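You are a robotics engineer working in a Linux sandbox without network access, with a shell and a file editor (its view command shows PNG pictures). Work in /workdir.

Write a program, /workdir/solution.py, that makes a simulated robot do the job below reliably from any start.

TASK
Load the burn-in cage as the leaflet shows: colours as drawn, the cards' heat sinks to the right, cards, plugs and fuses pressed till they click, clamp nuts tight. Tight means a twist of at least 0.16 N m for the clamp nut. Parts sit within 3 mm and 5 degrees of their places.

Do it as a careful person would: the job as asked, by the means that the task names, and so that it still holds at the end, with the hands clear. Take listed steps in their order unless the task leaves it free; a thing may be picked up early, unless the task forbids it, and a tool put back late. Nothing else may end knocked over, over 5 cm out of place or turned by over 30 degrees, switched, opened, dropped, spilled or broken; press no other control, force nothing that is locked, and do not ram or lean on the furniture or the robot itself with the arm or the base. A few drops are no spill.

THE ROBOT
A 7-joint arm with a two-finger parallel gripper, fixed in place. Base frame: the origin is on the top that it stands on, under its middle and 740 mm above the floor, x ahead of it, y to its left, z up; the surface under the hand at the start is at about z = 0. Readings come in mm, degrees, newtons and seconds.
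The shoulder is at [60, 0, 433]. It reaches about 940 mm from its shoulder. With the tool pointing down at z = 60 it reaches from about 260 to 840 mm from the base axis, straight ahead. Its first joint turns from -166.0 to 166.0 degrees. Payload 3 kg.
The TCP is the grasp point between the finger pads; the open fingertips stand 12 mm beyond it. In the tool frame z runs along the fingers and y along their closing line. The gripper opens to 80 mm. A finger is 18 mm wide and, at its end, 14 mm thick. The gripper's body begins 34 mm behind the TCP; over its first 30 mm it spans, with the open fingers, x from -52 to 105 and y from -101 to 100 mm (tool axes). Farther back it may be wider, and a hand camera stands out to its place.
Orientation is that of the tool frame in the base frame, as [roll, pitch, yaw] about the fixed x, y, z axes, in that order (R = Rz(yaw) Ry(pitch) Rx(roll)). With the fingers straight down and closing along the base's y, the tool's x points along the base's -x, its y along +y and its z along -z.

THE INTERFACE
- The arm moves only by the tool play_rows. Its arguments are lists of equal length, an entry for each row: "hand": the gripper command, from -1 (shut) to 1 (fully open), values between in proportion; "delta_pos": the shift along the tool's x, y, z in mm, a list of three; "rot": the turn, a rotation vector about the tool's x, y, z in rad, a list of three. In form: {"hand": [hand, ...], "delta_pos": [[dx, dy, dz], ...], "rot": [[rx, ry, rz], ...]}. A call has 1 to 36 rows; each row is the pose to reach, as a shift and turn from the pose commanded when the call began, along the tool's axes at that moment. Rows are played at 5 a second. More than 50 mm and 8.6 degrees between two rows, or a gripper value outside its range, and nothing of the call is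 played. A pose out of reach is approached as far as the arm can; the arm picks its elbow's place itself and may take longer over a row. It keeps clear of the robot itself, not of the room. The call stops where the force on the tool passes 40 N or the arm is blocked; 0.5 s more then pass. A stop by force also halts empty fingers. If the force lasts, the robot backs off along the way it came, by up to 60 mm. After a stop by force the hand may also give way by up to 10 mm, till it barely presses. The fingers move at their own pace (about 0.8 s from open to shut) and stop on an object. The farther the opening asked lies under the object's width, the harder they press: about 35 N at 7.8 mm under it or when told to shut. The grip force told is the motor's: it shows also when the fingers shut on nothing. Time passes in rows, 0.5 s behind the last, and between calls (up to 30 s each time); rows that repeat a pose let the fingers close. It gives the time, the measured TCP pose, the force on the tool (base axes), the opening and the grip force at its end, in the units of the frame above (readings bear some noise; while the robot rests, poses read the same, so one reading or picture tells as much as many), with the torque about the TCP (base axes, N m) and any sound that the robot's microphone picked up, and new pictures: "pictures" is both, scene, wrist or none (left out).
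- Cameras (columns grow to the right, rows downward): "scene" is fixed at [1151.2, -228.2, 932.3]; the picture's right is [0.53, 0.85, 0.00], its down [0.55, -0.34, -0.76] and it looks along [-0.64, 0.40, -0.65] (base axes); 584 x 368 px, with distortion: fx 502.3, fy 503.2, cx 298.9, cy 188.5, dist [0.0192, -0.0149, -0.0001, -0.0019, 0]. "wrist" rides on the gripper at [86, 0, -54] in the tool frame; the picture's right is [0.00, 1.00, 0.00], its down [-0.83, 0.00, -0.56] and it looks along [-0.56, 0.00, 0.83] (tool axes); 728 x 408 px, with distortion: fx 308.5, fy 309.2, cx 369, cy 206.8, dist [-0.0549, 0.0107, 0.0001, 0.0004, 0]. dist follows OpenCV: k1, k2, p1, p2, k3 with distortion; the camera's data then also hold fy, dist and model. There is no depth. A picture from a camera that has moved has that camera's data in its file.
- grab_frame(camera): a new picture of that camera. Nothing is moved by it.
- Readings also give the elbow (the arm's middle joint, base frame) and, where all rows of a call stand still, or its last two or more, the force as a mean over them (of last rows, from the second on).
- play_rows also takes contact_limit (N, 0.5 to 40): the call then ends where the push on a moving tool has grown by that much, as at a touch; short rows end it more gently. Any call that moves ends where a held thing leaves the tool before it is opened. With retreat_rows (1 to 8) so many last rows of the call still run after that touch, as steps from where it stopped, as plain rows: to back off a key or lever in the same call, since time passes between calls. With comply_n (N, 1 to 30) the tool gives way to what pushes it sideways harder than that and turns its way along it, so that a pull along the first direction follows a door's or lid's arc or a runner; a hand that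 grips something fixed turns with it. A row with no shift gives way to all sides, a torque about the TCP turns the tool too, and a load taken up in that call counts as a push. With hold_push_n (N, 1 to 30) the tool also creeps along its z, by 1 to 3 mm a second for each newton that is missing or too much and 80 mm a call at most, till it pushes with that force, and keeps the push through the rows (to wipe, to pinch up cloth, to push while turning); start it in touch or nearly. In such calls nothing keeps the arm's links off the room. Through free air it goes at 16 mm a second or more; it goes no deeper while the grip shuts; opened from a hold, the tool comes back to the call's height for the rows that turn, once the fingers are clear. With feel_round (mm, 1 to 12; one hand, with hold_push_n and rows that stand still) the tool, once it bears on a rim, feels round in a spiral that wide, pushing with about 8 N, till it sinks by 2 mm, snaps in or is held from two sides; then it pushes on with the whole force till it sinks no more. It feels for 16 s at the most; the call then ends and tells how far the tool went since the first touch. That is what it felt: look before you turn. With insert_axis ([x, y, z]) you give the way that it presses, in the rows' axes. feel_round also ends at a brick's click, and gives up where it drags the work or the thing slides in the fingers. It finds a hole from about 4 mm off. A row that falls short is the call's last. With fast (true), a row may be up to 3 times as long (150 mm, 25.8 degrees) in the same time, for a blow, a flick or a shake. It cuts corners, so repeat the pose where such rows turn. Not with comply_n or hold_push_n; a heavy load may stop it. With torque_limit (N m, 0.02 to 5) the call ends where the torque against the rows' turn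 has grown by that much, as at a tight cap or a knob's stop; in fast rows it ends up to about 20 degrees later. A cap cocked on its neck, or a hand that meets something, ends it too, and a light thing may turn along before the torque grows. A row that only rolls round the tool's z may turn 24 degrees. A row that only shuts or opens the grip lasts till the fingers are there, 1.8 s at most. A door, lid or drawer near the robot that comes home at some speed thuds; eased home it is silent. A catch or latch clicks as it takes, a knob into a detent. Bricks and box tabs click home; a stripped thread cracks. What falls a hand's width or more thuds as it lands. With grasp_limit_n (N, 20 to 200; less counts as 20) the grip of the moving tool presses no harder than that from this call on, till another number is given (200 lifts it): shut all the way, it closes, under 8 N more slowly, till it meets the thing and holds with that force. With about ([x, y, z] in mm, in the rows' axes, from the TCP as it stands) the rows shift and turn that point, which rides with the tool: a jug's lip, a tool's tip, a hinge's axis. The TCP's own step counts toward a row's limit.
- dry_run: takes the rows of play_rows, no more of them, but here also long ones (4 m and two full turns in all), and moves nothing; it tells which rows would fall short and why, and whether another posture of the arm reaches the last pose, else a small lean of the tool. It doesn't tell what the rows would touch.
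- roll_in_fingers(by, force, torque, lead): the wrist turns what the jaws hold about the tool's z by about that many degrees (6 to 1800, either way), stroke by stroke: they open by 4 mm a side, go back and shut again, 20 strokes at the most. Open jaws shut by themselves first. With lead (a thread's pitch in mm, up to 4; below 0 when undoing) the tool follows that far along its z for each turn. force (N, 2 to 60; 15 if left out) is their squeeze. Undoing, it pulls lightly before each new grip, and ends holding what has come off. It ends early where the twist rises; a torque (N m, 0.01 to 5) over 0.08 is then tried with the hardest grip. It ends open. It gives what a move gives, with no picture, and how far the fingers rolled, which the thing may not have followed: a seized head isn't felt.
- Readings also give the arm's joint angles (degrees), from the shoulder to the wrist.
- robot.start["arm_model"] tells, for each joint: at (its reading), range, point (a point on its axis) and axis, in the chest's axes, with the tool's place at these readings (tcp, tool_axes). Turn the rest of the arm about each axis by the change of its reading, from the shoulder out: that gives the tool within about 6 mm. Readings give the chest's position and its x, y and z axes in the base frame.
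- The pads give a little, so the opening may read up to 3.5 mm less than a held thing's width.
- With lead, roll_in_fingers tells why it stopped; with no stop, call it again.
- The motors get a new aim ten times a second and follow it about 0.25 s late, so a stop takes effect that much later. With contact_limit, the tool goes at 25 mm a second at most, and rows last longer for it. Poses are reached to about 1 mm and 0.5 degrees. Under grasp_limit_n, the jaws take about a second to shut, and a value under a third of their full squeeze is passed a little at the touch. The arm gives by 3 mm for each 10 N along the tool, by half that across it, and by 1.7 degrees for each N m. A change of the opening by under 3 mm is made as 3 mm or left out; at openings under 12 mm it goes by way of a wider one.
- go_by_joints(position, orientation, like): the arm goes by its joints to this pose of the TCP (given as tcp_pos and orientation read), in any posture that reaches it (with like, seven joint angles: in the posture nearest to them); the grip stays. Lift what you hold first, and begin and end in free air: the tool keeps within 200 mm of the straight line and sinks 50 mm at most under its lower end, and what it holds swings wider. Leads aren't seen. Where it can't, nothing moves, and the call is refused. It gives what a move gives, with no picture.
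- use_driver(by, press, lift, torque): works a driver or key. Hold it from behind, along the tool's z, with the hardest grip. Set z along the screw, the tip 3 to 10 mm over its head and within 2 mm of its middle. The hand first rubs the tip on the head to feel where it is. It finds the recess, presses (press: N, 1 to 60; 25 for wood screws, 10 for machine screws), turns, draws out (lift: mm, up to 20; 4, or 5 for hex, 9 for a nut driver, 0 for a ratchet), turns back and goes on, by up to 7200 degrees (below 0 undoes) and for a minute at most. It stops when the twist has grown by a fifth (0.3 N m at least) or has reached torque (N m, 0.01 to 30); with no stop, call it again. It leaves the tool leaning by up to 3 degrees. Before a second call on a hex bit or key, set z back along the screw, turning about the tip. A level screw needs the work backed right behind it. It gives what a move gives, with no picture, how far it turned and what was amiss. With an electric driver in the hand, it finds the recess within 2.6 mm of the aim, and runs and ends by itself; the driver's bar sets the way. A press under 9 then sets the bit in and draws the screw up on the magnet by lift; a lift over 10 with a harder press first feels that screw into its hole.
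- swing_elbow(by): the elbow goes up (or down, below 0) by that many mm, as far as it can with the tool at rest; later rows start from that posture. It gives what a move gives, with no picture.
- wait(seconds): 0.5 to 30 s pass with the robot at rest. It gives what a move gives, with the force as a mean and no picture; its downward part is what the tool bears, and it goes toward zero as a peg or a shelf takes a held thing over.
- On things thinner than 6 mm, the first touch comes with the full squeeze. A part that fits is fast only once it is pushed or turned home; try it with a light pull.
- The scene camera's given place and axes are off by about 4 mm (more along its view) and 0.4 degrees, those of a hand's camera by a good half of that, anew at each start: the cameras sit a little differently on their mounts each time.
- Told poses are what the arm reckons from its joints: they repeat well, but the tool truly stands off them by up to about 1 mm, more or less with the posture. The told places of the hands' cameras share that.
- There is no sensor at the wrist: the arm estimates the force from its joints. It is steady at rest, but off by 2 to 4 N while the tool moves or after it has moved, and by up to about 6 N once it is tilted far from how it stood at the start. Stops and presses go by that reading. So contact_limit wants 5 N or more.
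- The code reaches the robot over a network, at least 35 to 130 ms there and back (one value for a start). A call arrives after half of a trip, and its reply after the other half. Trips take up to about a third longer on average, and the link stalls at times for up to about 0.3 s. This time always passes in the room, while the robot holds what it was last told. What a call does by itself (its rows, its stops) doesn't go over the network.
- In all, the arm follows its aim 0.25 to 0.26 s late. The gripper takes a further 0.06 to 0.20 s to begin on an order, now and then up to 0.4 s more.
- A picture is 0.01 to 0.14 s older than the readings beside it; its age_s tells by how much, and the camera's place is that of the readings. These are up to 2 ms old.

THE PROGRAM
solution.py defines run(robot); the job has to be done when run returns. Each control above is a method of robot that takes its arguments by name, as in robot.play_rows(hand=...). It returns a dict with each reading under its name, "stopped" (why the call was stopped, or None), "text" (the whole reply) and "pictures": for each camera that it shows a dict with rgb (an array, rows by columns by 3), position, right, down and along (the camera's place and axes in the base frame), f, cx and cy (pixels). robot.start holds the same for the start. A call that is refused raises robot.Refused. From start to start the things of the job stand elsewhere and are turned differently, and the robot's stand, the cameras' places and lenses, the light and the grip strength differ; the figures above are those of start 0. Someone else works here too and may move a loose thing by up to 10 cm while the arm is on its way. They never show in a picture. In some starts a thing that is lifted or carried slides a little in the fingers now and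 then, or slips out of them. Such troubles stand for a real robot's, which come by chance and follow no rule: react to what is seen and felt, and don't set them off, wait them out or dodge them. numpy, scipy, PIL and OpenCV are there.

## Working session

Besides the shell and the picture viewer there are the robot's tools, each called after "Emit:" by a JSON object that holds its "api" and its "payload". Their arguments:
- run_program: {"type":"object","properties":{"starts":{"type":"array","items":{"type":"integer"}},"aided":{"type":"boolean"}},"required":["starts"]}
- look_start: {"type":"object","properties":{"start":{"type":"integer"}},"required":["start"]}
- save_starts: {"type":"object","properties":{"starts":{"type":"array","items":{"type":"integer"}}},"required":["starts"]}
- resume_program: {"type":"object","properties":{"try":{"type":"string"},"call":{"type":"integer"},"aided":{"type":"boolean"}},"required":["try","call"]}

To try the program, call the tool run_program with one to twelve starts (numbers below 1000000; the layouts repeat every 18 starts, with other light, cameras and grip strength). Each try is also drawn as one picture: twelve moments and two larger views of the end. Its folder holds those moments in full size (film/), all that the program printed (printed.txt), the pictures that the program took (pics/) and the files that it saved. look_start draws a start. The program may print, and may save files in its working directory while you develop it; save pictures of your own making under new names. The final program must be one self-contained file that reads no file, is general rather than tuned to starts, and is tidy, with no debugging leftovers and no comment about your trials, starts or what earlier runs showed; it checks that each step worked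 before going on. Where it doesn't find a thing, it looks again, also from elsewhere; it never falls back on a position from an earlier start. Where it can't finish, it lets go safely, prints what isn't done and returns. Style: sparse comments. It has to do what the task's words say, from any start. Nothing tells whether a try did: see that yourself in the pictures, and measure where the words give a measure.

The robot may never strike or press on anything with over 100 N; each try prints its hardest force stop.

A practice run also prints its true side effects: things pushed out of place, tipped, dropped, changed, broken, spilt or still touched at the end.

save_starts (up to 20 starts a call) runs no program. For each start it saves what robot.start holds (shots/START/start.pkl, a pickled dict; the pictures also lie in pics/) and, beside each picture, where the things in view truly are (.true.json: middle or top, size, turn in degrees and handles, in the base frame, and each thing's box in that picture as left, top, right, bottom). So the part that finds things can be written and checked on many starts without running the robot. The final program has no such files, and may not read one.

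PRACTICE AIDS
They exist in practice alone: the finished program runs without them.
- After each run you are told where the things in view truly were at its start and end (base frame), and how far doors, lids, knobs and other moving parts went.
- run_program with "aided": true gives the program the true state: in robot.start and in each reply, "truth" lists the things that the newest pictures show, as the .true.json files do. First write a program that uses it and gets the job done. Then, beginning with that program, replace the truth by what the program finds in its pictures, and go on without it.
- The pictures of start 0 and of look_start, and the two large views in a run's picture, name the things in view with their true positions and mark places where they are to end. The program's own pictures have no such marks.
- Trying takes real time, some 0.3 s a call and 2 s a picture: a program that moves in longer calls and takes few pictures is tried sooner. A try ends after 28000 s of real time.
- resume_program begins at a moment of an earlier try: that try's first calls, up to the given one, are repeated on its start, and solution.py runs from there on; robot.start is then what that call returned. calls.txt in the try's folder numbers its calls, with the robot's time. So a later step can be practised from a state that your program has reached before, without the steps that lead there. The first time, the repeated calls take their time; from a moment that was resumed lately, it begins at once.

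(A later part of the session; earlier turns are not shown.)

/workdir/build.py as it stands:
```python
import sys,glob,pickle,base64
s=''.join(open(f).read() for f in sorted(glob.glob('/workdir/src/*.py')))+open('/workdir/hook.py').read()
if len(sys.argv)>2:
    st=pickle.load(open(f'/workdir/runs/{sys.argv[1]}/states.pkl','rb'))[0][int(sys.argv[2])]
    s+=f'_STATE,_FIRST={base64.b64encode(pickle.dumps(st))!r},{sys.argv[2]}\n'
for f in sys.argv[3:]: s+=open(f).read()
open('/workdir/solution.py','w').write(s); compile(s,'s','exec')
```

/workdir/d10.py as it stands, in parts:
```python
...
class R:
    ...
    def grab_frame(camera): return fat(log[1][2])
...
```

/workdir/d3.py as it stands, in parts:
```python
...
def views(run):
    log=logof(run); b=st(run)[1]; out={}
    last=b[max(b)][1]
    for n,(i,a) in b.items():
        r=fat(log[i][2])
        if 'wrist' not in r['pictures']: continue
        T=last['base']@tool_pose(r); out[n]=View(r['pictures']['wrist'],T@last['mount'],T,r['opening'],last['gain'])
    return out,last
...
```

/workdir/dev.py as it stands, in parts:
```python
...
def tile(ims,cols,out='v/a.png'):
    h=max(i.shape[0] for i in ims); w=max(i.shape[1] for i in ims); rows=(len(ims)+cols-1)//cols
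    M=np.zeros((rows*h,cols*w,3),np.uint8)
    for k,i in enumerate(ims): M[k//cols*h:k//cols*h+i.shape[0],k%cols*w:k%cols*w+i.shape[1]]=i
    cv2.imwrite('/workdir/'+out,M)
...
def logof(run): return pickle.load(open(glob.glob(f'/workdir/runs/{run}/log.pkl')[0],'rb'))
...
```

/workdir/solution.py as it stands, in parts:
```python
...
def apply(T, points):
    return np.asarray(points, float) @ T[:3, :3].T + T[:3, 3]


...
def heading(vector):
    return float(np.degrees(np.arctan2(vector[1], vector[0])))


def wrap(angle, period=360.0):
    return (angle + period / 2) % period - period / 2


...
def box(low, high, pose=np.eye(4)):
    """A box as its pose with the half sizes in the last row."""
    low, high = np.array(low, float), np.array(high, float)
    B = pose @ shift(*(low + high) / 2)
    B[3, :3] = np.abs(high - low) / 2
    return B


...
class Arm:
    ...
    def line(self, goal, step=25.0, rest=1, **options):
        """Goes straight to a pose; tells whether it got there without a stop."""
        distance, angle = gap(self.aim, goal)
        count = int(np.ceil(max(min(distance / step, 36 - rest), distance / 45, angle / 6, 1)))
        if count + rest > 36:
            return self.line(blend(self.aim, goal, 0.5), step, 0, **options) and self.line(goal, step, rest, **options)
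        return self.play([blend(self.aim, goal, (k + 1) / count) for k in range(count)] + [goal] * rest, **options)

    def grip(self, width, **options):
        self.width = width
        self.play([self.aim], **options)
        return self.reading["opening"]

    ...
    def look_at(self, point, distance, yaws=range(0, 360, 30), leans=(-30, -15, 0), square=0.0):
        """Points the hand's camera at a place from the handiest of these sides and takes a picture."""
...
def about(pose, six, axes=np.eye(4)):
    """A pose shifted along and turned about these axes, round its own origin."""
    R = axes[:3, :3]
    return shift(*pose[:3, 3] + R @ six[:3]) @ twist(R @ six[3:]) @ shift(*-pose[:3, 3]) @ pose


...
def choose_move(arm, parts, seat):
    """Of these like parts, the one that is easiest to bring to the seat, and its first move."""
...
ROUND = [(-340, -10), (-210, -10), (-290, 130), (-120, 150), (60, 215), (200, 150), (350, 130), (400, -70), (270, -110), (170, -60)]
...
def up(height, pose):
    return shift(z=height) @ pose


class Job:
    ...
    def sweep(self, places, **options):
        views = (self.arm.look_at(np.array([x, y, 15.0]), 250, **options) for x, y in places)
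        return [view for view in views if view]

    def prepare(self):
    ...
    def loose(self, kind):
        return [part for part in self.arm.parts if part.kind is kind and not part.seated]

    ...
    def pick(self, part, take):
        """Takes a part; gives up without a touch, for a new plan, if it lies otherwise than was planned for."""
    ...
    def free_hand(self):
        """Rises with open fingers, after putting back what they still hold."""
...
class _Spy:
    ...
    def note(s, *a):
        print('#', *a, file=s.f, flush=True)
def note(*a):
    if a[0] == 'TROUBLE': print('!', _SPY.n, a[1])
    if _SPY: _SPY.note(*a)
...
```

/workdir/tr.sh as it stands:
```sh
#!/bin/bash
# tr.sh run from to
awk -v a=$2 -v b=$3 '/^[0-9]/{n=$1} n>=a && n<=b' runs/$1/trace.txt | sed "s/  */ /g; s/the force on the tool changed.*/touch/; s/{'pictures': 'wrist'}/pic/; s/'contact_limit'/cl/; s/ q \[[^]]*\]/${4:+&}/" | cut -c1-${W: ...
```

Emit:
{"api": "run_program", "payload": {"starts": [54,57,56,68,63,65], "aided": true}}

```text
start 54: the program ran to its end; ended at 207 s after 103 calls; force stops 0; side effects: none; picture: runs/012_start54/film.png
truly, at the start (base frame, mm): card guide middle [-3.0, 383.0, 33.0], turned 0.0 degrees; card guide middle [-3.0, 439.0, 33.0], turned 180.0 degrees; hold-down bar middle [515.0, 357.0, 20.0], turned 0.0 degrees; red driver card middle [10.0, 305.0, 50.0], turned 0.0 degrees; red load plug middle [480.0, 215.0, 23.0], turned 0.0 degrees; blue driver card middle [-98.0, 305.0, 50.0], turned 0.0 degrees; blue load plug middle [530.0, 277.0, 23.0], turned 0.0 degrees; yellow driver card middle [46.0, 305.0, 50.0], turned 0.0 degrees; yellow load plug middle [436.0, 236.0, 16.0], turned 0.0 degrees; yellow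 driver card middle [-62.0, 305.0, 50.0], turned 0.0 degrees; yellow load plug middle [480.0, 277.0, 23.0], turned 0.0 degrees; red driver card middle [82.0, 305.0, 50.0], turned 0.0 degrees; red load plug middle [416.0, 282.0, 16.0], turned 19.0 degrees; blue driver card middle [-26.0, 305.0, 50.0], turned 0.0 degrees; blue load plug middle [495.0, 158.0, 8.0], turned -44.0 degrees; cartridge fuse middle [617.0, 158.0, 5.0], turned 50.0 degrees
truly, at the end (base frame, mm): card guide middle [-3.0, 384.0, 33.0], turned 0.0 degrees; card guide middle [-2.0, 439.0, 33.0], turned 180.0 degrees; hold-down bar middle [515.0, 357.0, 20.0], turned 0.0 degrees; red driver card middle [10.0, 305.0, 50.0], turned 0.0 degrees; red load plug middle [480.0, 215.0, 23.0], turned 0.0 degrees; blue driver card middle [-98.0, 305.0, 50.0], turned 0.0 degrees; blue load plug middle [530.0, 277.0, 23.0], turned 0.0 degrees; yellow driver card middle [46.0, 304.0, 50.0], turned 0.0 degrees; yellow load plug middle [436.0, 236.0, 16.0], turned 0.0 degrees; yellow driver card middle [-62.0, 305.0, 50.0], turned 0.0 degrees; yellow load plug middle [480.0, 277.0, 23.0], turned 0.0 degrees; red driver card middle [82.0, 305.0, 50.0], turned 0.0 degrees; red load plug middle [416.0, 282.0, 16.0], turned 19.0 degrees; blue driver card middle [-26.0, 304.0, 50.0], turned 0.0 degrees; blue load plug middle [495.0, 158.0, 8.0], turned -44.0 degrees; cartridge fuse middle [617.0, 158.0, 5.0], turned 50.0 degrees
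The cage is loaded.
calls 103 cpu 63

start 57: the program ran to its end; ended at 184 s after 97 calls; force stops 0; side effects: none; picture: runs/012_start57/film.png
truly, at the start (base frame, mm): card guide middle [97.0, 383.0, 33.0], turned 0.0 degrees; card guide middle [97.0, 439.0, 33.0], turned 180.0 degrees; hold-down bar middle [615.0, 357.0, 20.0], turned 0.0 degrees; red driver card middle [110.0, 305.0, 50.0], turned 0.0 degrees; red load plug middle [580.0, 215.0, 23.0], turned 0.0 degrees; blue driver card middle [2.0, 305.0, 50.0], turned 0.0 degrees; blue load plug middle [676.0, 311.0, 16.0], turned 91.0 degrees; yellow driver card middle [146.0, 305.0, 50.0], turned 0.0 degrees; yellow load plug middle [523.0, 163.0, 8.0], turned -6.0 degrees; yellow driver card middle [38.0, 305.0, 50.0], turned 0.0 degrees; yellow load plug middle [570.0, 275.0, 16.0], turned 69.0 degrees; red driver card middle [182.0, 305.0, 50.0], turned 0.0 degrees; red load plug middle [523.0, 292.0, 16.0], turned -120.0 degrees; blue driver card middle [74.0, 305.0, 50.0], turned 0.0 degrees; blue load plug middle [621.0, 207.0, 16.0], turned -177.0 degrees; cartridge fuse middle [741.0, 200.0, 13.0], turned -54.0 degrees
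truly, at the end (base frame, mm): card guide middle [97.0, 383.0, 33.0], turned 0.0 degrees; card guide middle [97.0, 439.0, 33.0], turned 180.0 degrees; hold-down bar middle [615.0, 357.0, 20.0], turned 0.0 degrees; red driver card middle [110.0, 305.0, 50.0], turned 0.0 degrees; red load plug middle [580.0, 215.0, 23.0], turned 0.0 degrees; blue driver card middle [2.0, 305.0, 50.0], turned 0.0 degrees; blue load plug middle [676.0, 311.0, 16.0], turned 91.0 degrees; yellow driver card middle [146.0, 305.0, 50.0], turned 0.0 degrees; yellow load plug middle [523.0, 163.0, 8.0], turned -6.0 degrees; yellow driver card middle [38.0, 305.0, 50.0], turned 0.0 degrees; yellow load plug middle [570.0, 275.0, 16.0], turned 69.0 degrees; red driver card middle [182.0, 305.0, 50.0], turned 0.0 degrees; red load plug middle [523.0, 292.0, 16.0], turned -120.0 degrees; blue driver card middle [74.0, 305.0, 50.0], turned 0.0 degrees; blue load plug middle [621.0, 207.0, 16.0], turned -177.0 degrees; cartridge fuse middle [741.0, 200.0, 13.0], turned -54.0 degrees
The cage is loaded.
calls 97 cpu 54

start 56: the program ran to its end; ended at 198 s after 98 calls; force stops 0; side effects: none; picture: runs/012_start56/film.png
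truly, at the start (base frame, mm): card guide middle [753.0, 267.0, 33.0], turned 180.0 degrees; card guide middle [753.0, 211.0, 33.0], turned 0.0 degrees; hold-down bar middle [235.0, 293.0, 20.0], turned -180.0 degrees; red driver card middle [740.0, 345.0, 50.0], turned -180.0 degrees; red load plug middle [270.0, 435.0, 23.0], turned -180.0 degrees; blue driver card middle [848.0, 345.0, 50.0], turned -180.0 degrees; blue load plug middle [219.0, 327.0, 16.0], turned 160.0 degrees; yellow driver card middle [704.0, 345.0, 50.0], turned -180.0 degrees; yellow load plug middle [307.0, 486.0, 13.0], turned 90.0 degrees; yellow driver card middle [812.0, 345.0, 50.0], turned -180.0 degrees; yellow load plug middle [251.0, 350.0, 16.0], turned 169.0 degrees; red driver card middle [668.0, 345.0, 50.0], turned -180.0 degrees; red load plug middle [317.0, 330.0, 16.0], turned 116.0 degrees; blue driver card middle [776.0, 345.0, 50.0], turned -180.0 degrees; blue load plug middle [226.0, 456.0, 16.0], turned 52.0 degrees; cartridge fuse middle [85.0, 449.0, 5.0], turned 87.0 degrees
truly, at the end (base frame, mm): card guide middle [754.0, 267.0, 33.0], turned -180.0 degrees; card guide middle [753.0, 212.0, 33.0], turned 0.0 degrees; hold-down bar middle [235.0, 293.0, 20.0], turned -180.0 degrees; red driver card middle [740.0, 345.0, 50.0], turned -180.0 degrees; red load plug middle [270.0, 435.0, 23.0], turned -180.0 degrees; blue driver card middle [848.0, 345.0, 50.0], turned -180.0 degrees; blue load plug middle [219.0, 327.0, 16.0], turned 160.0 degrees; yellow driver card middle [704.0, 344.0, 50.0], turned -180.0 degrees; yellow load plug middle [307.0, 486.0, 13.0], turned 90.0 degrees; yellow driver card middle [812.0, 345.0, 50.0], turned -180.0 degrees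; yellow load plug middle [251.0, 350.0, 16.0], turned 169.0 degrees; red driver card middle [668.0, 345.0, 50.0], turned -180.0 degrees; red load plug middle [317.0, 330.0, 16.0], turned 116.0 degrees; blue driver card middle [776.0, 345.0, 50.0], turned -180.0 degrees; blue load plug middle [226.0, 456.0, 16.0], turned 52.0 degrees; cartridge fuse middle [85.0, 449.0, 5.0], turned 87.0 degrees
The cage is loaded.
calls 98 cpu 70

start 68: the program ran to its end; ended at 199 s after 98 calls; force stops 0; side effects: none; picture: runs/012_start68/film.png
truly, at the start (base frame, mm): card guide middle [703.0, 217.0, 33.0], turned -180.0 degrees; card guide middle [703.0, 161.0, 33.0], turned 0.0 degrees; hold-down bar middle [185.0, 243.0, 20.0], turned -180.0 degrees; red driver card middle [690.0, 295.0, 50.0], turned -180.0 degrees; red load plug middle [193.0, 381.0, 16.0], turned 63.0 degrees; blue driver card middle [798.0, 295.0, 50.0], turned -180.0 degrees; blue load plug middle [170.0, 323.0, 23.0], turned -180.0 degrees; yellow driver card middle [654.0, 295.0, 50.0], turned -180.0 degrees; yellow load plug middle [291.0, 372.0, 16.0], turned 77.0 degrees; yellow driver card middle [762.0, 295.0, 50.0], turned -180.0 degrees; yellow load plug middle [210.0, 300.0, 16.0], turned -166.0 degrees; red driver card middle [618.0, 295.0, 50.0], turned -180.0 degrees; red load plug middle [270.0, 323.0, 23.0], turned -180.0 degrees; blue driver card middle [726.0, 295.0, 50.0], turned -180.0 degrees; blue load plug middle [174.0, 433.0, 13.0], turned 90.0 degrees; cartridge fuse middle [143.0, 362.0, 13.0], turned 93.0 degrees
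truly, at the end (base frame, mm): card guide middle [702.0, 217.0, 33.0], turned 180.0 degrees; card guide middle [702.0, 161.0, 33.0], turned 0.0 degrees; hold-down bar middle [185.0, 243.0, 20.0], turned -180.0 degrees; red driver card middle [690.0, 295.0, 50.0], turned -180.0 degrees; red load plug middle [193.0, 381.0, 16.0], turned 63.0 degrees; blue driver card middle [798.0, 295.0, 50.0], turned -180.0 degrees; blue load plug middle [170.0, 323.0, 23.0], turned -180.0 degrees; yellow driver card middle [654.0, 295.0, 50.0], turned -180.0 degrees; yellow load plug middle [291.0, 372.0, 16.0], turned 77.0 degrees; yellow driver card middle [762.0, 295.0, 50.0], turned -180.0 degrees; yellow load plug middle [210.0, 300.0, 16.0], turned -166.0 degrees; red driver card middle [618.0, 295.0, 50.0], turned -180.0 degrees; red load plug middle [270.0, 323.0, 23.0], turned -180.0 degrees; blue driver card middle [726.0, 295.0, 50.0], turned -180.0 degrees; blue load plug middle [174.0, 433.0, 13.0], turned 90.0 degrees; cartridge fuse middle [143.0, 362.0, 13.0], turned 93.0 degrees
The cage is loaded.
calls 98 cpu 62

start 63: the program ran to its end; ended at 199 s after 98 calls; force stops 0; side effects: none; picture: runs/012_start63/film.png
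truly, at the start (base frame, mm): card guide middle [721.0, -344.0, 33.0], turned 135.0 degrees; card guide middle [682.0, -383.0, 33.0], turned -45.0 degrees; hold-down bar middle [373.0, 41.0, 20.0], turned 135.0 degrees; red driver card middle [767.0, -280.0, 50.0], turned 135.0 degrees; red load plug middle [487.0, 97.0, 16.0], turned 96.0 degrees; blue driver card middle [844.0, -356.0, 50.0], turned 135.0 degrees; blue load plug middle [419.0, 108.0, 23.0], turned 135.0 degrees; yellow driver card middle [742.0, -254.0, 50.0], turned 135.0 degrees; yellow load plug middle [523.0, 70.0, 16.0], turned 69.0 degrees; yellow driver card middle [818.0, -331.0, 50.0], turned 135.0 degrees; yellow load plug middle [455.0, 73.0, 23.0], turned 135.0 degrees; red driver card middle [717.0, -229.0, 50.0], turned 135.0 degrees; red load plug middle [490.0, 37.0, 23.0], turned 135.0 degrees; blue driver card middle [793.0, -305.0, 50.0], turned 135.0 degrees; blue load plug middle [465.0, 175.0, 16.0], turned -48.0 degrees; cartridge fuse middle [413.0, 245.0, 13.0], turned 49.0 degrees
truly, at the end (base frame, mm): card guide middle [721.0, -344.0, 33.0], turned 135.0 degrees; card guide middle [681.0, -384.0, 33.0], turned -45.0 degrees; hold-down bar middle [373.0, 41.0, 20.0], turned 135.0 degrees; red driver card middle [767.0, -280.0, 50.0], turned 135.0 degrees; red load plug middle [487.0, 97.0, 16.0], turned 96.0 degrees; blue driver card middle [844.0, -356.0, 50.0], turned 135.0 degrees; blue load plug middle [419.0, 108.0, 23.0], turned 135.0 degrees; yellow driver card middle [742.0, -254.0, 50.0], turned 135.0 degrees; yellow load plug middle [523.0, 70.0, 16.0], turned 69.0 degrees; yellow driver card middle [818.0, -331.0, 50.0], turned 135.0 degrees; yellow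 load plug middle [455.0, 73.0, 23.0], turned 135.0 degrees; red driver card middle [717.0, -229.0, 50.0], turned 135.0 degrees; red load plug middle [490.0, 37.0, 23.0], turned 135.0 degrees; blue driver card middle [793.0, -305.0, 50.0], turned 135.0 degrees; blue load plug middle [465.0, 175.0, 16.0], turned -48.0 degrees; cartridge fuse middle [413.0, 245.0, 13.0], turned 49.0 degrees
The cage is loaded.
calls 98 cpu 74

start 65: the program ran to its end; ended at 178 s after 89 calls; force stops 0; side effects: none; picture: runs/012_start65/film.png
truly, at the start (base frame, mm): card guide middle [308.0, 313.0, 33.0], turned 135.0 degrees; hold-down bar middle [617.0, -112.0, 20.0], turned -45.0 degrees; red driver card middle [222.0, 209.0, 50.0], turned -45.0 degrees; red load plug middle [438.0, -212.0, 12.0], turned -135.0 degrees; blue driver card middle [146.0, 285.0, 50.0], turned -45.0 degrees; blue load plug middle [571.0, -179.0, 23.0], turned -45.0 degrees; yellow driver card middle [248.0, 183.0, 50.0], turned -45.0 degrees; yellow load plug middle [445.0, -151.0, 16.0], turned -8.0 degrees; yellow driver card middle [172.0, 260.0, 50.0], turned -45.0 degrees; yellow load plug middle [535.0, -143.0, 23.0], turned -45.0 degrees; red driver card middle [273.0, 158.0, 50.0], turned -45.0 degrees; red load plug middle [501.0, -76.0, 16.0], turned -87.0 degrees; blue driver card middle [197.0, 234.0, 50.0], turned -45.0 degrees; blue load plug middle [489.0, -265.0, 8.0], turned -56.0 degrees; cartridge fuse middle [646.0, -304.0, 5.0], turned 7.0 degrees; cartridge fuse middle [642.0, -217.0, 13.0], turned -158.0 degrees
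truly, at the end (base frame, mm): card guide middle [269.0, 273.0, 33.0], turned -45.0 degrees; card guide middle [308.0, 313.0, 33.0], turned 135.0 degrees; hold-down bar middle [617.0, -112.0, 20.0], turned -45.0 degrees; red driver card middle [222.0, 209.0, 50.0], turned -45.0 degrees; red load plug middle [438.0, -212.0, 12.0], turned -135.0 degrees; blue driver card middle [146.0, 286.0, 50.0], turned -45.0 degrees; blue load plug middle [571.0, -179.0, 23.0], turned -45.0 degrees; yellow driver card middle [248.0, 183.0, 50.0], turned -45.0 degrees; yellow load plug middle [445.0, -151.0, 16.0], turned -8.0 degrees; yellow driver card middle [172.0, 260.0, 50.0], turned -45.0 degrees; yellow load plug middle [535.0, -143.0, 23.0], turned -45.0 degrees; red driver card middle [273.0, 158.0, 50.0], turned -45.0 degrees; red load plug middle [501.0, -76.0, 16.0], turned -87.0 degrees; blue driver card middle [198.0, 235.0, 50.0], turned -45.0 degrees; blue load plug middle [489.0, -265.0, 8.0], turned -56.0 degrees; cartridge fuse middle [646.0, -304.0, 5.0], turned 7.0 degrees
The cage is loaded.
calls 89 cpu 99
```

```bash
cd /workdir; ./tr.sh 012_start54 40 75 | cut -c1-170; grep -h "dropped\|TROUBLE" runs/012*/trace.txt | sort | uniq -c
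```

```text
40 go_b t100 [168.6 255.7 371.5] F [-1. 1. -0.] o 80.0 
41 go_b t102 [-72.5 272.2 298.2] F [-1. -0. 2.] o 80.0 
42 go_b t104 [-257.7 151.8 235.8] F [-1. -0. -2.] o 80.0 
43 go_b t106 [-257.9 152.8 126.5] F [0. 1. 0.] o 80.0 
44 play t107 [-258. 152.7 126.5] F [0. 1. 0.] o 50.0 pic 
 T card guide [-257.6 152.8 33. ] 180 0
# sight guide [-257.35 152.44 33.09] [0.35 0.1 ] 0.9
45 play t108 [-257.3 152. 82. ] F [-1. 2. 1.] o 22.0 pic 
 T card guide [-257.6 152.8 33. ] 180 0
# sight guide [-257.39 152.43 33.24] [0.15 0.01] 0.89
46 play t111 [-257.5 152.5 56.3] F [-2. -0. -0.] o 22.0 {cl: 7} 
47 play t112 [-257.5 152.6 56.3] F [-1. -0. 2.] o 12.0 
48 play t114 [-257. 152.5 117.7] F [-1. -1. -1.] o 16.8 
# dropped at row 3
49 play t115 [-257.1 152.7 157.1] F [-2. 1. 0.] o 16.8 
50 play t116 [-257.1 152.7 157. ] F [-2. 1. 0.] o 80.0 
51 go_b t117 [-258.3 96.2 131.1] F [-3. -1. 2.] o 80.0 
52 play t118 [-257.7 96.6 130.9] F [-2. -1. 2.] o 50.0 pic 
 T card guide [-257.7 96.8 33. ] 0 0
# sight guide [-257.61 96.46 33.05] [0.33 0.03] 0.9
53 play t120 [-258.1 96.4 86.6] F [-1. -1. 0.] o 16.8 pic 
 T card guide [-257.7 96.8 33. ] 0 0
# sight guide [-257.68 96.47 33.17] [0.14 0.02] 0.9
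54 play t122 [-258. 96.5 60.7] F [-2. -1. 0.] o 16.8 {cl: 7} 
55 play t123 [-258.1 96.4 60.7] F [-4. -1. 1.] o 11.6 
56 play t125 [-257.1 96.1 121.9] F [-3. -3. -2.] o 15.6 
# dropped at row 4
57 play t126 [-258. 95.9 161.9] F [-0. 0. 2.] o 15.6 
58 play t128 [-257.9 95.9 161.7] F [-0. 0. 2.] o 80.0 
59 go_b t133 [-282. 21.1 159.2] F [-1. 1. -0.] o 80.0 
60 play t134 [-282. 21.1 159.1] F [-1. 1. -0.] o 50.0 pic 
 T blue driver card [-280.9 18.9 50. ] 0 1
# sight blue card [-281.73 18.86 49.99] [0.29 0.22] 0.88
61 play t135 [-281.9 20.5 115. ] F [ 0. -0. 0.] o 19.2 pic 
 T blue driver card [-280.9 18.9 50. ] 0 1
# sight blue card [-281.78 18.96 49.99] [0.12 0.14] 0.92
62 play t137 [-281.7 21. 89.1] F [-1. -2. -0.] o 19.2 {cl: 7} 
63 play t138 [-281.7 20.9 89.2] F [-1. -2. -0.] o 11.2 
64 play t140 [-281.5 21.4 167.7] F [-1. -1. 1.] o 15.2 
# dropped at row 3
65 play t142 [-281.6 21. 207.8] F [1. 1. 0.] o 15.2 
66 play t143 [-281.6 21. 207.7] F [1. 1. 0.] o 80.0 
67 go_b t147 [-209.9 18.8 164.2] F [ 2. -1. -0.] o 80.0 
68 play t148 [-209.9 18.8 164.1] F [ 2. -1. -0.] o 50.0 pic 
 T yellow driver card [-208.9 18.7 50. ] 0 1
# sight yellow card [-209.92 18.31 50.02] [0.36 0.03] 0.83
69 play t150 [-209.5 17.4 119.6] F [-2. 1. 1.] o 50.0 pic 
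 T yellow driver card [-208.9 18.7 50. ] 0 1
# sight yellow card [-209.92 18.21 50.1 ] [0.13 0.04] 0.85
70 play t152 [-210.1 18.3 94.1] F [-0. -1. 1.] o 50.0 {cl: 7} 
71 play t153 [-210.1 18.3 94.3] F [-0. -1. 2.] o 39.2 
72 play t155 [-210. 17.7 172.5] F [ 0. -2. -1.] o 44.0 
# dropped at row 4
73 play t157 [-210. 17.9 212.8] F [-1. 2. 0.] o 44.0 
74 play t158 [-210. 18. 212.8] F [-1. 2. 0.] o 80.0 
75 go_b t161 [-227.3 8. 160.4] F [-1. 0. 2.] o 80.0 
      7 # dropped at row 3
     12 # dropped at row 4
      9 # dropped at row 5
```

```bash
cd /workdir && grep -n -B6 -A3 "left the tool" runs/010_start36/trace.txt | sed "s/  */ /g" | cut -c1-220 | head -60; grep -c "left the tool" runs/0*/trace.txt
```

```text
149-# sight blue card [-281.94 18.47 49.99] [0.22 0.02] 0.88
150-100 play t215 [-282.5 20.8 114.9] F [-1. 0. 1.] o 22.1 q [105 16 1 160 11 16 6] {'pictures': 'wrist'} 
151- T blue driver card [-280.7 18.9 50. ] 0 1
152-# sight blue card [-282.1 18.49 49.99] [0.17 0.56] 0.88
153-101 play t218 [-281.7 21.2 88.7] F [-1. 1. 2.] o 22.1 q [104 22 3 158 12 11 5] {'contact_limit': 7} 
154-102 play t218 [-281.9 21.2 88.7] F [-1. 1. 2.] o 11.3 q [104 22 3 158 12 11 5] 
155:103 play t221 [-281.8 20.5 168. ] F [0. 1. 0.] o 0.0 q [105 4 0 162 7 25 9] stopped in row 7: the held thing left the tool; the commanded pose is now the measured one
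156-# TROUBLE the blue card slipped out of the fingers
157-104 play t222 [-281.8 20.5 167.9] F [0. 1. 0.] o 21.9 q [105 4 0 162 7 25 9] 
158-105 play t223 [-281.8 20.1 190.1] F [-1. 2. -0.] o 21.9 q [105 -1 1 163 6 30 10] 
--
212- T blue driver card [-352.7 19. 50. ] 0 1
213-# sight blue card [-354.01 19.08 49.9 ] [0.13 0.35] 0.73
214-141 play t301 [-349.5 19.3 92.3] F [0. 0. 4.] o 49.7 q [ 72 35 19 159 -45 -16 -48] {'contact_limit': 7} 
215-142 play t303 [-349.5 19.3 92.3] F [0. 0. 4.] o 39.2 q [ 72 35 19 159 -45 -16 -48] 
216-143 play t305 [-349. 18.9 171.7] F [-0. 2. 1.] o 40.2 q [ 28 29 59 165 -55 3 -42] 
217-# TROUBLE no free way for the arm
218:144 play t305 [-349.2 18.7 171.6] F [-1. 2. 1.] o 0.0 q [ 28 29 59 165 -55 3 -42] stopped in row 1: the held thing left the tool; the commanded pose is now the measured one
219-# TROUBLE the blue card slipped out of the fingers
220-145 play t306 [-349.2 18.7 171.5] F [-1. 2. 1.] o 50.0 q [ 28 29 59 165 -55 3 -42] 
221-146 play t309 [-348.8 18.8 191.1] F [-1. -0. 2.] o 50.0 q [ 4 62 74 162 -86 38 -24] 
runs/007_start0/trace.txt:0
runs/007_start1/trace.txt:0
runs/007_start11/trace.txt:0
runs/007_start14/trace.txt:0
runs/007_start2/trace.txt:0
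runs/007_start9/trace.txt:0
runs/008_start1/trace.txt:0
runs/009_start18/trace.txt:0
runs/009_start19/trace.txt:0
runs/009_start20/trace.txt:0
runs/009_start27/trace.txt:0
runs/009_start29/trace.txt:0
runs/009_start32/trace.txt:0
runs/010_start36/trace.txt:2
runs/010_start38/trace.txt:0
runs/010_start39/trace.txt:1
runs/010_start45/trace.txt:0
runs/010_start47/trace.txt:0
runs/010_start50/trace.txt:0
runs/011_start54/trace.txt:0
runs/011_start56/trace.txt:0
runs/011_start57/trace.txt:0
runs/011_start63/trace.txt:0
runs/011_start65/trace.txt:0
runs/011_start68/trace.txt:0
runs/012_start54/trace.txt:0
runs/012_start56/trace.txt:0
runs/012_start57/trace.txt:0
runs/012_start63/trace.txt:0
runs/012_start65/trace.txt:0
runs/012_start68/trace.txt:0
```

```bash
cd /workdir && cat > x_drop.py <<'E'
import os as _os
_ID = int(_os.getcwd().rsplit('start', 1)[1])
def _work(self):
    self.prepare(); arm = self.arm; rng = np.random.default_rng(_ID)
    done = []
    for k in (2, 3, 4, 0):
        kind, seat = self.steps[k + (k > 1) * int(rng.integers(0, 2))]
        try:
            part, move = choose_move(arm, [p for p in self.loose(kind) if p not in done], seat)
            if not move: continue
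            done.append(part)
            self.pick(part, move.take) or self.pick(part, choose_move(arm, [part], seat)[1].take)
            far = rng.choice((3, 6, 30))
            arm.line(about(arm.aim, np.r_[rng.normal(0, far, 2), rng.uniform(0, 15), rng.normal(0, 2, 3)]))
            arm.held = None; arm.grip(arm.held_width + 5); note('dropped', far)
            arm.line(up(30, arm.aim)); arm.grip(80)
            arm.parts.remove(part)
        except Trouble as t:
            note('TROUBLE', t); self.free_hand()
    arm.fixtures['x'] = np.array([box((-450, -120, 0), (-130, 200, 110))])
    note('SWEEP'); self.sweep(ROUND[:5], square=3)
    things = {}
    r = arm.robot.grab_frame(camera='scene')
    for t in r['truth']['things'] if isinstance(r['truth'], dict) else r['truth']:
        c = apply(arm.base, t['centre'])
        if 'card' in t['name']:
            note('END', t['name'], c.round(), round(wrap(t['yaw'] + heading(arm.base[:, 0]))), t['tilt'])
            if t['tilt'] > 5:
                for yaw in (0, 120, 240):
                    try: arm.look_at(c, 200, yaw + np.array([0, 30, -30, 60, -60]))
                    except Trouble as e: note('TROUBLE', e)
Job.work = _work
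E
python3 build.py && cat x_drop.py >> solution.py && python3 - <<'E'
from d6 import *
log=logof('012_start54')
print([ (n,l[0]) for n,l in enumerate(log) if l[0]=='grab_frame'])
r=[l for l in log if l[0]=='grab_frame'][0][2]; print(r.keys()); T=r.get('truth'); print(type(T)); print((T['things'] if isinstance(T,dict) else T)[3])
E
```

```text
[(1, 'grab_frame')]
dict_keys(['stopped', 'text', 'taken', 'truth', 'pictures'])
<class 'list'>
{'name': 'red driver card', 'centre': [10.0, 305.0, 50.0], 'size': [15.0, 80.0, 80.0], 'yaw': 0.0, 'tilt': 1, 'foot_top_z': [10.0, 90.0]}
```

Emit:
{"api": "run_program", "payload": {"starts": [54,57,56,68,63,65], "aided": true}}

```text
start 54: the program ran to its end; ended at 227 s after 122 calls; force stops 0; side effects: none; picture: runs/013_start54/film.png
truly, at the start (base frame, mm): card guide middle [-3.0, 383.0, 33.0], turned 0.0 degrees; card guide middle [-3.0, 439.0, 33.0], turned 180.0 degrees; hold-down bar middle [515.0, 357.0, 20.0], turned 0.0 degrees; red driver card middle [10.0, 305.0, 50.0], turned 0.0 degrees; red load plug middle [480.0, 215.0, 23.0], turned 0.0 degrees; blue driver card middle [-98.0, 305.0, 50.0], turned 0.0 degrees; blue load plug middle [530.0, 277.0, 23.0], turned 0.0 degrees; yellow driver card middle [46.0, 305.0, 50.0], turned 0.0 degrees; yellow load plug middle [436.0, 236.0, 16.0], turned 0.0 degrees; yellow driver card middle [-62.0, 305.0, 50.0], turned 0.0 degrees; yellow load plug middle [480.0, 277.0, 23.0], turned 0.0 degrees; red driver card middle [82.0, 305.0, 50.0], turned 0.0 degrees; red load plug middle [416.0, 282.0, 16.0], turned 19.0 degrees; blue driver card middle [-26.0, 305.0, 50.0], turned 0.0 degrees; blue load plug middle [495.0, 158.0, 8.0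], turned -44.0 degrees; cartridge fuse middle [617.0, 158.0, 5.0], turned 50.0 degrees
truly, at the end (base frame, mm): card guide middle [-3.0, 384.0, 33.0], turned 0.0 degrees; card guide middle [-3.0, 439.0, 33.0], turned 180.0 degrees; hold-down bar middle [515.0, 357.0, 20.0], turned 0.0 degrees; red driver card middle [8.0, 285.0, 43.0], turned -19.0 degrees; red load plug middle [480.0, 215.0, 23.0], turned 0.0 degrees; blue driver card middle [-98.0, 305.0, 50.0], turned 0.0 degrees; blue load plug middle [530.0, 277.0, 23.0], turned 0.0 degrees; yellow driver card middle [50.0, 287.0, 58.0], turned -22.0 degrees; yellow load plug middle [436.0, 236.0, 16.0], turned 0.0 degrees; yellow driver card middle [-62.0, 305.0, 50.0], turned 0.0 degrees; yellow load plug middle [480.0, 277.0, 23.0], turned 0.0 degrees; red driver card middle [82.0, 305.0, 50.0], turned 0.0 degrees; red load plug middle [416.0, 282.0, 16.0], turned 19.0 degrees; blue driver card middle [2.0, 337.0, 55.0], turned -38.0 degrees; blue load plug middle [495.0, 158.0, 8.0], turned -44.0 degrees; cartridge fuse middle [617.0, 158.0, 5.0], turned 50.0 degrees
! 80 the fingers met something at the guide
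The cage is loaded.
calls 122 cpu 70

start 57: the program ran to its end; ended at 216 s after 118 calls; force stops 0; side effects: none; picture: runs/013_start57/film.png
truly, at the start (base frame, mm): card guide middle [97.0, 383.0, 33.0], turned 0.0 degrees; card guide middle [97.0, 439.0, 33.0], turned 180.0 degrees; hold-down bar middle [615.0, 357.0, 20.0], turned 0.0 degrees; red driver card middle [110.0, 305.0, 50.0], turned 0.0 degrees; red load plug middle [580.0, 215.0, 23.0], turned 0.0 degrees; blue driver card middle [2.0, 305.0, 50.0], turned 0.0 degrees; blue load plug middle [676.0, 311.0, 16.0], turned 91.0 degrees; yellow driver card middle [146.0, 305.0, 50.0], turned 0.0 degrees; yellow load plug middle [523.0, 163.0, 8.0], turned -6.0 degrees; yellow driver card middle [38.0, 305.0, 50.0], turned 0.0 degrees; yellow load plug middle [570.0, 275.0, 16.0], turned 69.0 degrees; red driver card middle [182.0, 305.0, 50.0], turned 0.0 degrees; red load plug middle [523.0, 292.0, 16.0], turned -120.0 degrees; blue driver card middle [74.0, 305.0, 50.0], turned 0.0 degrees; blue load plug middle [621.0, 207.0, 16.0], turned -177.0 degrees; cartridge fuse middle [741.0, 200.0, 13.0], turned -54.0 degrees
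truly, at the end (base frame, mm): card guide middle [97.0, 383.0, 33.0], turned 0.0 degrees; card guide middle [57.0, 438.0, 20.0], turned 178.0 degrees; hold-down bar middle [615.0, 357.0, 20.0], turned 0.0 degrees; red driver card middle [110.0, 305.0, 50.0], turned 0.0 degrees; red load plug middle [580.0, 215.0, 23.0], turned 0.0 degrees; blue driver card middle [16.0, 255.0, 48.0], turned 23.0 degrees; blue load plug middle [676.0, 311.0, 16.0], turned 92.0 degrees; yellow driver card middle [146.0, 305.0, 50.0], turned 0.0 degrees; yellow load plug middle [523.0, 163.0, 8.0], turned -6.0 degrees; yellow driver card middle [39.0, 321.0, 42.0], turned -20.0 degrees; yellow load plug middle [570.0, 275.0, 16.0], turned 69.0 degrees; red driver card middle [250.0, 214.0, 40.0], turned -17.0 degrees; red load plug middle [523.0, 292.0, 16.0], turned -120.0 degrees; blue driver card middle [74.0, 305.0, 50.0], turned 0.0 degrees; blue load plug middle [621.0, 207.0, 16.0], turned -176.0 degrees; cartridge fuse middle [741.0, 200.0, 13.0], turned -54.0 degrees
The cage is loaded.
calls 118 cpu 63

start 56: the program ran to its end; ended at 230 s after 126 calls; force stops 0; side effects: none; picture: runs/013_start56/film.png
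truly, at the start (base frame, mm): card guide middle [753.0, 267.0, 33.0], turned 180.0 degrees; card guide middle [753.0, 211.0, 33.0], turned 0.0 degrees; hold-down bar middle [235.0, 293.0, 20.0], turned -180.0 degrees; red driver card middle [740.0, 345.0, 50.0], turned -180.0 degrees; red load plug middle [270.0, 435.0, 23.0], turned -180.0 degrees; blue driver card middle [848.0, 345.0, 50.0], turned -180.0 degrees; blue load plug middle [219.0, 327.0, 16.0], turned 160.0 degrees; yellow driver card middle [704.0, 345.0, 50.0], turned -180.0 degrees; yellow load plug middle [307.0, 486.0, 13.0], turned 90.0 degrees; yellow driver card middle [812.0, 345.0, 50.0], turned -180.0 degrees; yellow load plug middle [251.0, 350.0, 16.0], turned 169.0 degrees; red driver card middle [668.0, 345.0, 50.0], turned -180.0 degrees; red load plug middle [317.0, 330.0, 16.0], turned 116.0 degrees; blue driver card middle [776.0, 345.0, 50.0], turned -180.0 degrees; blue load plug middle [226.0, 456.0, 16.0], turned 52.0 degrees; cartridge fuse middle [85.0, 449.0, 5.0], turned 87.0 degrees
truly, at the end (base frame, mm): card guide middle [753.0, 267.0, 33.0], turned -180.0 degrees; card guide middle [751.0, 200.0, 33.0], turned 0.0 degrees; hold-down bar middle [235.0, 293.0, 20.0], turned -180.0 degrees; red driver card middle [740.0, 345.0, 50.0], turned -180.0 degrees; red load plug middle [270.0, 435.0, 23.0], turned -180.0 degrees; blue driver card middle [848.0, 345.0, 50.0], turned -180.0 degrees; blue load plug middle [219.0, 327.0, 16.0], turned 160.0 degrees; yellow driver card middle [553.0, 597.0, 8.0], turned -179.0 degrees; yellow load plug middle [307.0, 486.0, 13.0], turned 90.0 degrees; yellow driver card middle [812.0, 345.0, 50.0], turned -180.0 degrees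; yellow load plug middle [251.0, 350.0, 16.0], turned 169.0 degrees; red driver card middle [567.0, 401.0, 49.0], turned -134.0 degrees; red load plug middle [317.0, 330.0, 16.0], turned 117.0 degrees; blue driver card middle [784.0, 368.0, 41.0], turned 177.0 degrees; blue load plug middle [226.0, 456.0, 16.0], turned 52.0 degrees; cartridge fuse middle [85.0, 449.0, 5.0], turned 87.0 degrees
The cage is loaded.
calls 126 cpu 65

start 68: the program ran to its end; ended at 228 s after 120 calls; force stops 0; side effects: none; picture: runs/013_start68/film.png
truly, at the start (base frame, mm): card guide middle [703.0, 217.0, 33.0], turned -180.0 degrees; card guide middle [703.0, 161.0, 33.0], turned 0.0 degrees; hold-down bar middle [185.0, 243.0, 20.0], turned -180.0 degrees; red driver card middle [690.0, 295.0, 50.0], turned -180.0 degrees; red load plug middle [193.0, 381.0, 16.0], turned 63.0 degrees; blue driver card middle [798.0, 295.0, 50.0], turned -180.0 degrees; blue load plug middle [170.0, 323.0, 23.0], turned -180.0 degrees; yellow driver card middle [654.0, 295.0, 50.0], turned -180.0 degrees; yellow load plug middle [291.0, 372.0, 16.0], turned 77.0 degrees; yellow driver card middle [762.0, 295.0, 50.0], turned -180.0 degrees; yellow load plug middle [210.0, 300.0, 16.0], turned -166.0 degrees; red driver card middle [618.0, 295.0, 50.0], turned -180.0 degrees; red load plug middle [270.0, 323.0, 23.0], turned -180.0 degrees; blue driver card middle [726.0, 295.0, 50.0], turned -180.0 degrees; blue load plug middle [174.0, 433.0, 13.0], turned 90.0 degrees; cartridge fuse middle [143.0, 362.0, 13.0], turned 93.0 degrees
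truly, at the end (base frame, mm): card guide middle [701.0, 225.0, 34.0], turned 174.0 degrees; card guide middle [703.0, 161.0, 33.0], turned 0.0 degrees; hold-down bar middle [185.0, 243.0, 20.0], turned -180.0 degrees; red driver card middle [679.0, 298.0, 61.0], turned 166.0 degrees; red load plug middle [193.0, 381.0, 16.0], turned 63.0 degrees; blue driver card middle [798.0, 295.0, 50.0], turned -180.0 degrees; blue load plug middle [170.0, 323.0, 23.0], turned -180.0 degrees; yellow driver card middle [654.0, 295.0, 50.0], turned -180.0 degrees; yellow load plug middle [291.0, 372.0, 16.0], turned 78.0 degrees; yellow driver card middle [768.0, 274.0, 41.0], turned -173.0 degrees; yellow load plug middle [210.0, 300.0, 16.0], turned -167.0 degrees; red driver card middle [618.0, 295.0, 50.0], turned -180.0 degrees; red load plug middle [270.0, 323.0, 23.0], turned -180.0 degrees; blue driver card middle [725.0, 308.0, 46.0], turned 170.0 degrees; blue load plug middle [174.0, 433.0, 13.0], turned 90.0 degrees; cartridge fuse middle [143.0, 362.0, 13.0], turned 93.0 degrees
The cage is loaded.
calls 120 cpu 63

start 63: the program ran to its end; ended at 234 s after 120 calls; force stops 0; side effects: none; picture: runs/013_start63/film.png
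truly, at the start (base frame, mm): card guide middle [721.0, -344.0, 33.0], turned 135.0 degrees; card guide middle [682.0, -383.0, 33.0], turned -45.0 degrees; hold-down bar middle [373.0, 41.0, 20.0], turned 135.0 degrees; red driver card middle [767.0, -280.0, 50.0], turned 135.0 degrees; red load plug middle [487.0, 97.0, 16.0], turned 96.0 degrees; blue driver card middle [844.0, -356.0, 50.0], turned 135.0 degrees; blue load plug middle [419.0, 108.0, 23.0], turned 135.0 degrees; yellow driver card middle [742.0, -254.0, 50.0], turned 135.0 degrees; yellow load plug middle [523.0, 70.0, 16.0], turned 69.0 degrees; yellow driver card middle [818.0, -331.0, 50.0], turned 135.0 degrees; yellow load plug middle [455.0, 73.0, 23.0], turned 135.0 degrees; red driver card middle [717.0, -229.0, 50.0], turned 135.0 degrees; red load plug middle [490.0, 37.0, 23.0], turned 135.0 degrees; blue driver card middle [793.0, -305.0, 50.0], turned 135.0 degrees; blue load plug middle [465.0, 175.0, 16.0], turned -48.0 degrees; cartridge fuse middle [413.0, 245.0, 13.0], turned 49.0 degrees
truly, at the end (base frame, mm): card guide middle [723.0, -342.0, 34.0], turned 135.0 degrees; card guide middle [696.0, -361.0, 23.0], turned -45.0 degrees; hold-down bar middle [373.0, 41.0, 20.0], turned 135.0 degrees; red driver card middle [739.0, -276.0, 56.0], turned 136.0 degrees; red load plug middle [487.0, 97.0, 16.0], turned 95.0 degrees; blue driver card middle [844.0, -356.0, 50.0], turned 135.0 degrees; blue load plug middle [419.0, 108.0, 23.0], turned 135.0 degrees; yellow driver card middle [743.0, -254.0, 51.0], turned 135.0 degrees; yellow load plug middle [523.0, 70.0, 16.0], turned 68.0 degrees; yellow driver card middle [818.0, -331.0, 50.0], turned 135.0 degrees; yellow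 load plug middle [455.0, 73.0, 23.0], turned 135.0 degrees; red driver card middle [716.0, -229.0, 50.0], turned 135.0 degrees; red load plug middle [490.0, 37.0, 23.0], turned 135.0 degrees; blue driver card middle [778.0, -276.0, 45.0], turned 135.0 degrees; blue load plug middle [465.0, 175.0, 16.0], turned -47.0 degrees; cartridge fuse middle [413.0, 245.0, 13.0], turned 49.0 degrees
! 66 the yellow card was not gripped well
The cage is loaded.
calls 120 cpu 86

start 65: the program ran to its end; ended at 212 s after 113 calls; force stops 0; side effects: none; picture: runs/013_start65/film.png
truly, at the start (base frame, mm): card guide middle [308.0, 313.0, 33.0], turned 135.0 degrees; hold-down bar middle [617.0, -112.0, 20.0], turned -45.0 degrees; red driver card middle [222.0, 209.0, 50.0], turned -45.0 degrees; red load plug middle [438.0, -212.0, 12.0], turned -135.0 degrees; blue driver card middle [146.0, 285.0, 50.0], turned -45.0 degrees; blue load plug middle [571.0, -179.0, 23.0], turned -45.0 degrees; yellow driver card middle [248.0, 183.0, 50.0], turned -45.0 degrees; yellow load plug middle [445.0, -151.0, 16.0], turned -8.0 degrees; yellow driver card middle [172.0, 260.0, 50.0], turned -45.0 degrees; yellow load plug middle [535.0, -143.0, 23.0], turned -45.0 degrees; red driver card middle [273.0, 158.0, 50.0], turned -45.0 degrees; red load plug middle [501.0, -76.0, 16.0], turned -87.0 degrees; blue driver card middle [197.0, 234.0, 50.0], turned -45.0 degrees; blue load plug middle [489.0, -265.0, 8.0], turned -56.0 degrees; cartridge fuse middle [646.0, -304.0, 5.0], turned 7.0 degrees; cartridge fuse middle [642.0, -217.0, 13.0], turned -158.0 degrees
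truly, at the end (base frame, mm): card guide middle [269.0, 273.0, 33.0], turned -45.0 degrees; card guide middle [290.0, 274.0, 33.0], turned 133.0 degrees; hold-down bar middle [617.0, -112.0, 20.0], turned -45.0 degrees; red driver card middle [227.0, 207.0, 61.0], turned -45.0 degrees; red load plug middle [438.0, -212.0, 12.0], turned -135.0 degrees; blue driver card middle [146.0, 285.0, 50.0], turned -45.0 degrees; blue load plug middle [571.0, -179.0, 23.0], turned -45.0 degrees; yellow driver card middle [248.0, 183.0, 50.0], turned -45.0 degrees; yellow load plug middle [445.0, -151.0, 16.0], turned -11.0 degrees; yellow driver card middle [167.0, 273.0, 60.0], turned -45.0 degrees; yellow load plug middle [535.0, -143.0, 23.0], turned -45.0 degrees; red driver card middle [273.0, 158.0, 50.0], turned -45.0 degrees; red load plug middle [501.0, -76.0, 16.0], turned -88.0 degrees; blue driver card middle [197.0, 234.0, 50.0], turned -45.0 degrees; blue load plug middle [489.0, -265.0, 8.0], turned -56.0 degrees; cartridge fuse middle [646.0, -304.0, 5.0], turned 7.0 degrees
! 73 the fingers met something at the yellow card
The cage is loaded.
calls 113 cpu 66
```

```bash
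cd /workdir; grep -h "END\|dropped" runs/013*/trace.txt | awk '/END/ && $NF>2 || /dropped/' | tr '\n' ';' ; cat > d12.py <<'E'
from d6 import *
def sweepcall(run):
    n=0
    for l in open(f'runs/{run}/trace.txt'):
        if l[0].isdigit(): n=int(l.split()[0])
        if l.startswith('# SWEEP'): return n
def after(run):
    V,a=views(run); n=sweepcall(run); return [V[k] for k in sorted(V) if k>n],a
if __name__=='__main__':
    ims=[]
    for s in (54,57,56,68,63,65):
        V,a=after(f'013_start{s}'); print(s,len(V))
        ims+=[bgr(V[k],.7) for k in (1,2)]
    tile(ims[:6],2,'v/a.png'); tile(ims[6:],2,'v/b.png')
E
python3 d12.py
```

```text
# dropped 3;# dropped 3;# dropped 30;# END red driver card [-247.   -3.   43.] -19 72;# END yellow driver card [-205.   -1.   58.] -22 32;# END blue driver card [-253.   49.   55.] -38 126;# dropped 30;# dropped 6;# dropped 30;# dropped 6;# END yellow driver card [ -59. -234.    8.] 1 94;# END red driver card [-72. -38.  49.] 46 96;# END blue driver card [-289.   -4.   41.] -3 90;# dropped 30;# dropped 30;# dropped 6;# dropped 30;# END card guide [-299.  151.   20.] 178 90;# END blue driver card [-339.  -33.   48.] 23 90;# END yellow driver card [-316.   34.   42.] -20 37;# END red driver card [-105.  -73.   40.] -17 97;# dropped 6;# dropped 3;# dropped 6;# END card guide [-259.   93.   34.] 0 6;# END card guide [-254.  125.   23.] -180 69;# END red driver card [-224.   35.   56.] 1 41;# END yellow driver card [-211.   17.   51.] 0 3;# END blue driver card [-251.    7.   45.] 0 44;# dropped 3;# dropped 3;# dropped 30;# END red driver card [-241.   19.   61.] 0 50;# END yellow driver card [-330.   23.   60.] 0 47;# dropped 6;# dropped 6;# dropped 3;# dropped 3;# END card guide [-256.   89.   34.] -6 21;# END red driver card [-234.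   16.   61.] -14 38;# END yellow driver card [-323.   40.   41.] 7 90;# END blue driver card [-280.    6.   46.] -10 120;54 14
57 14
56 14
68 14
63 14
65 11
```

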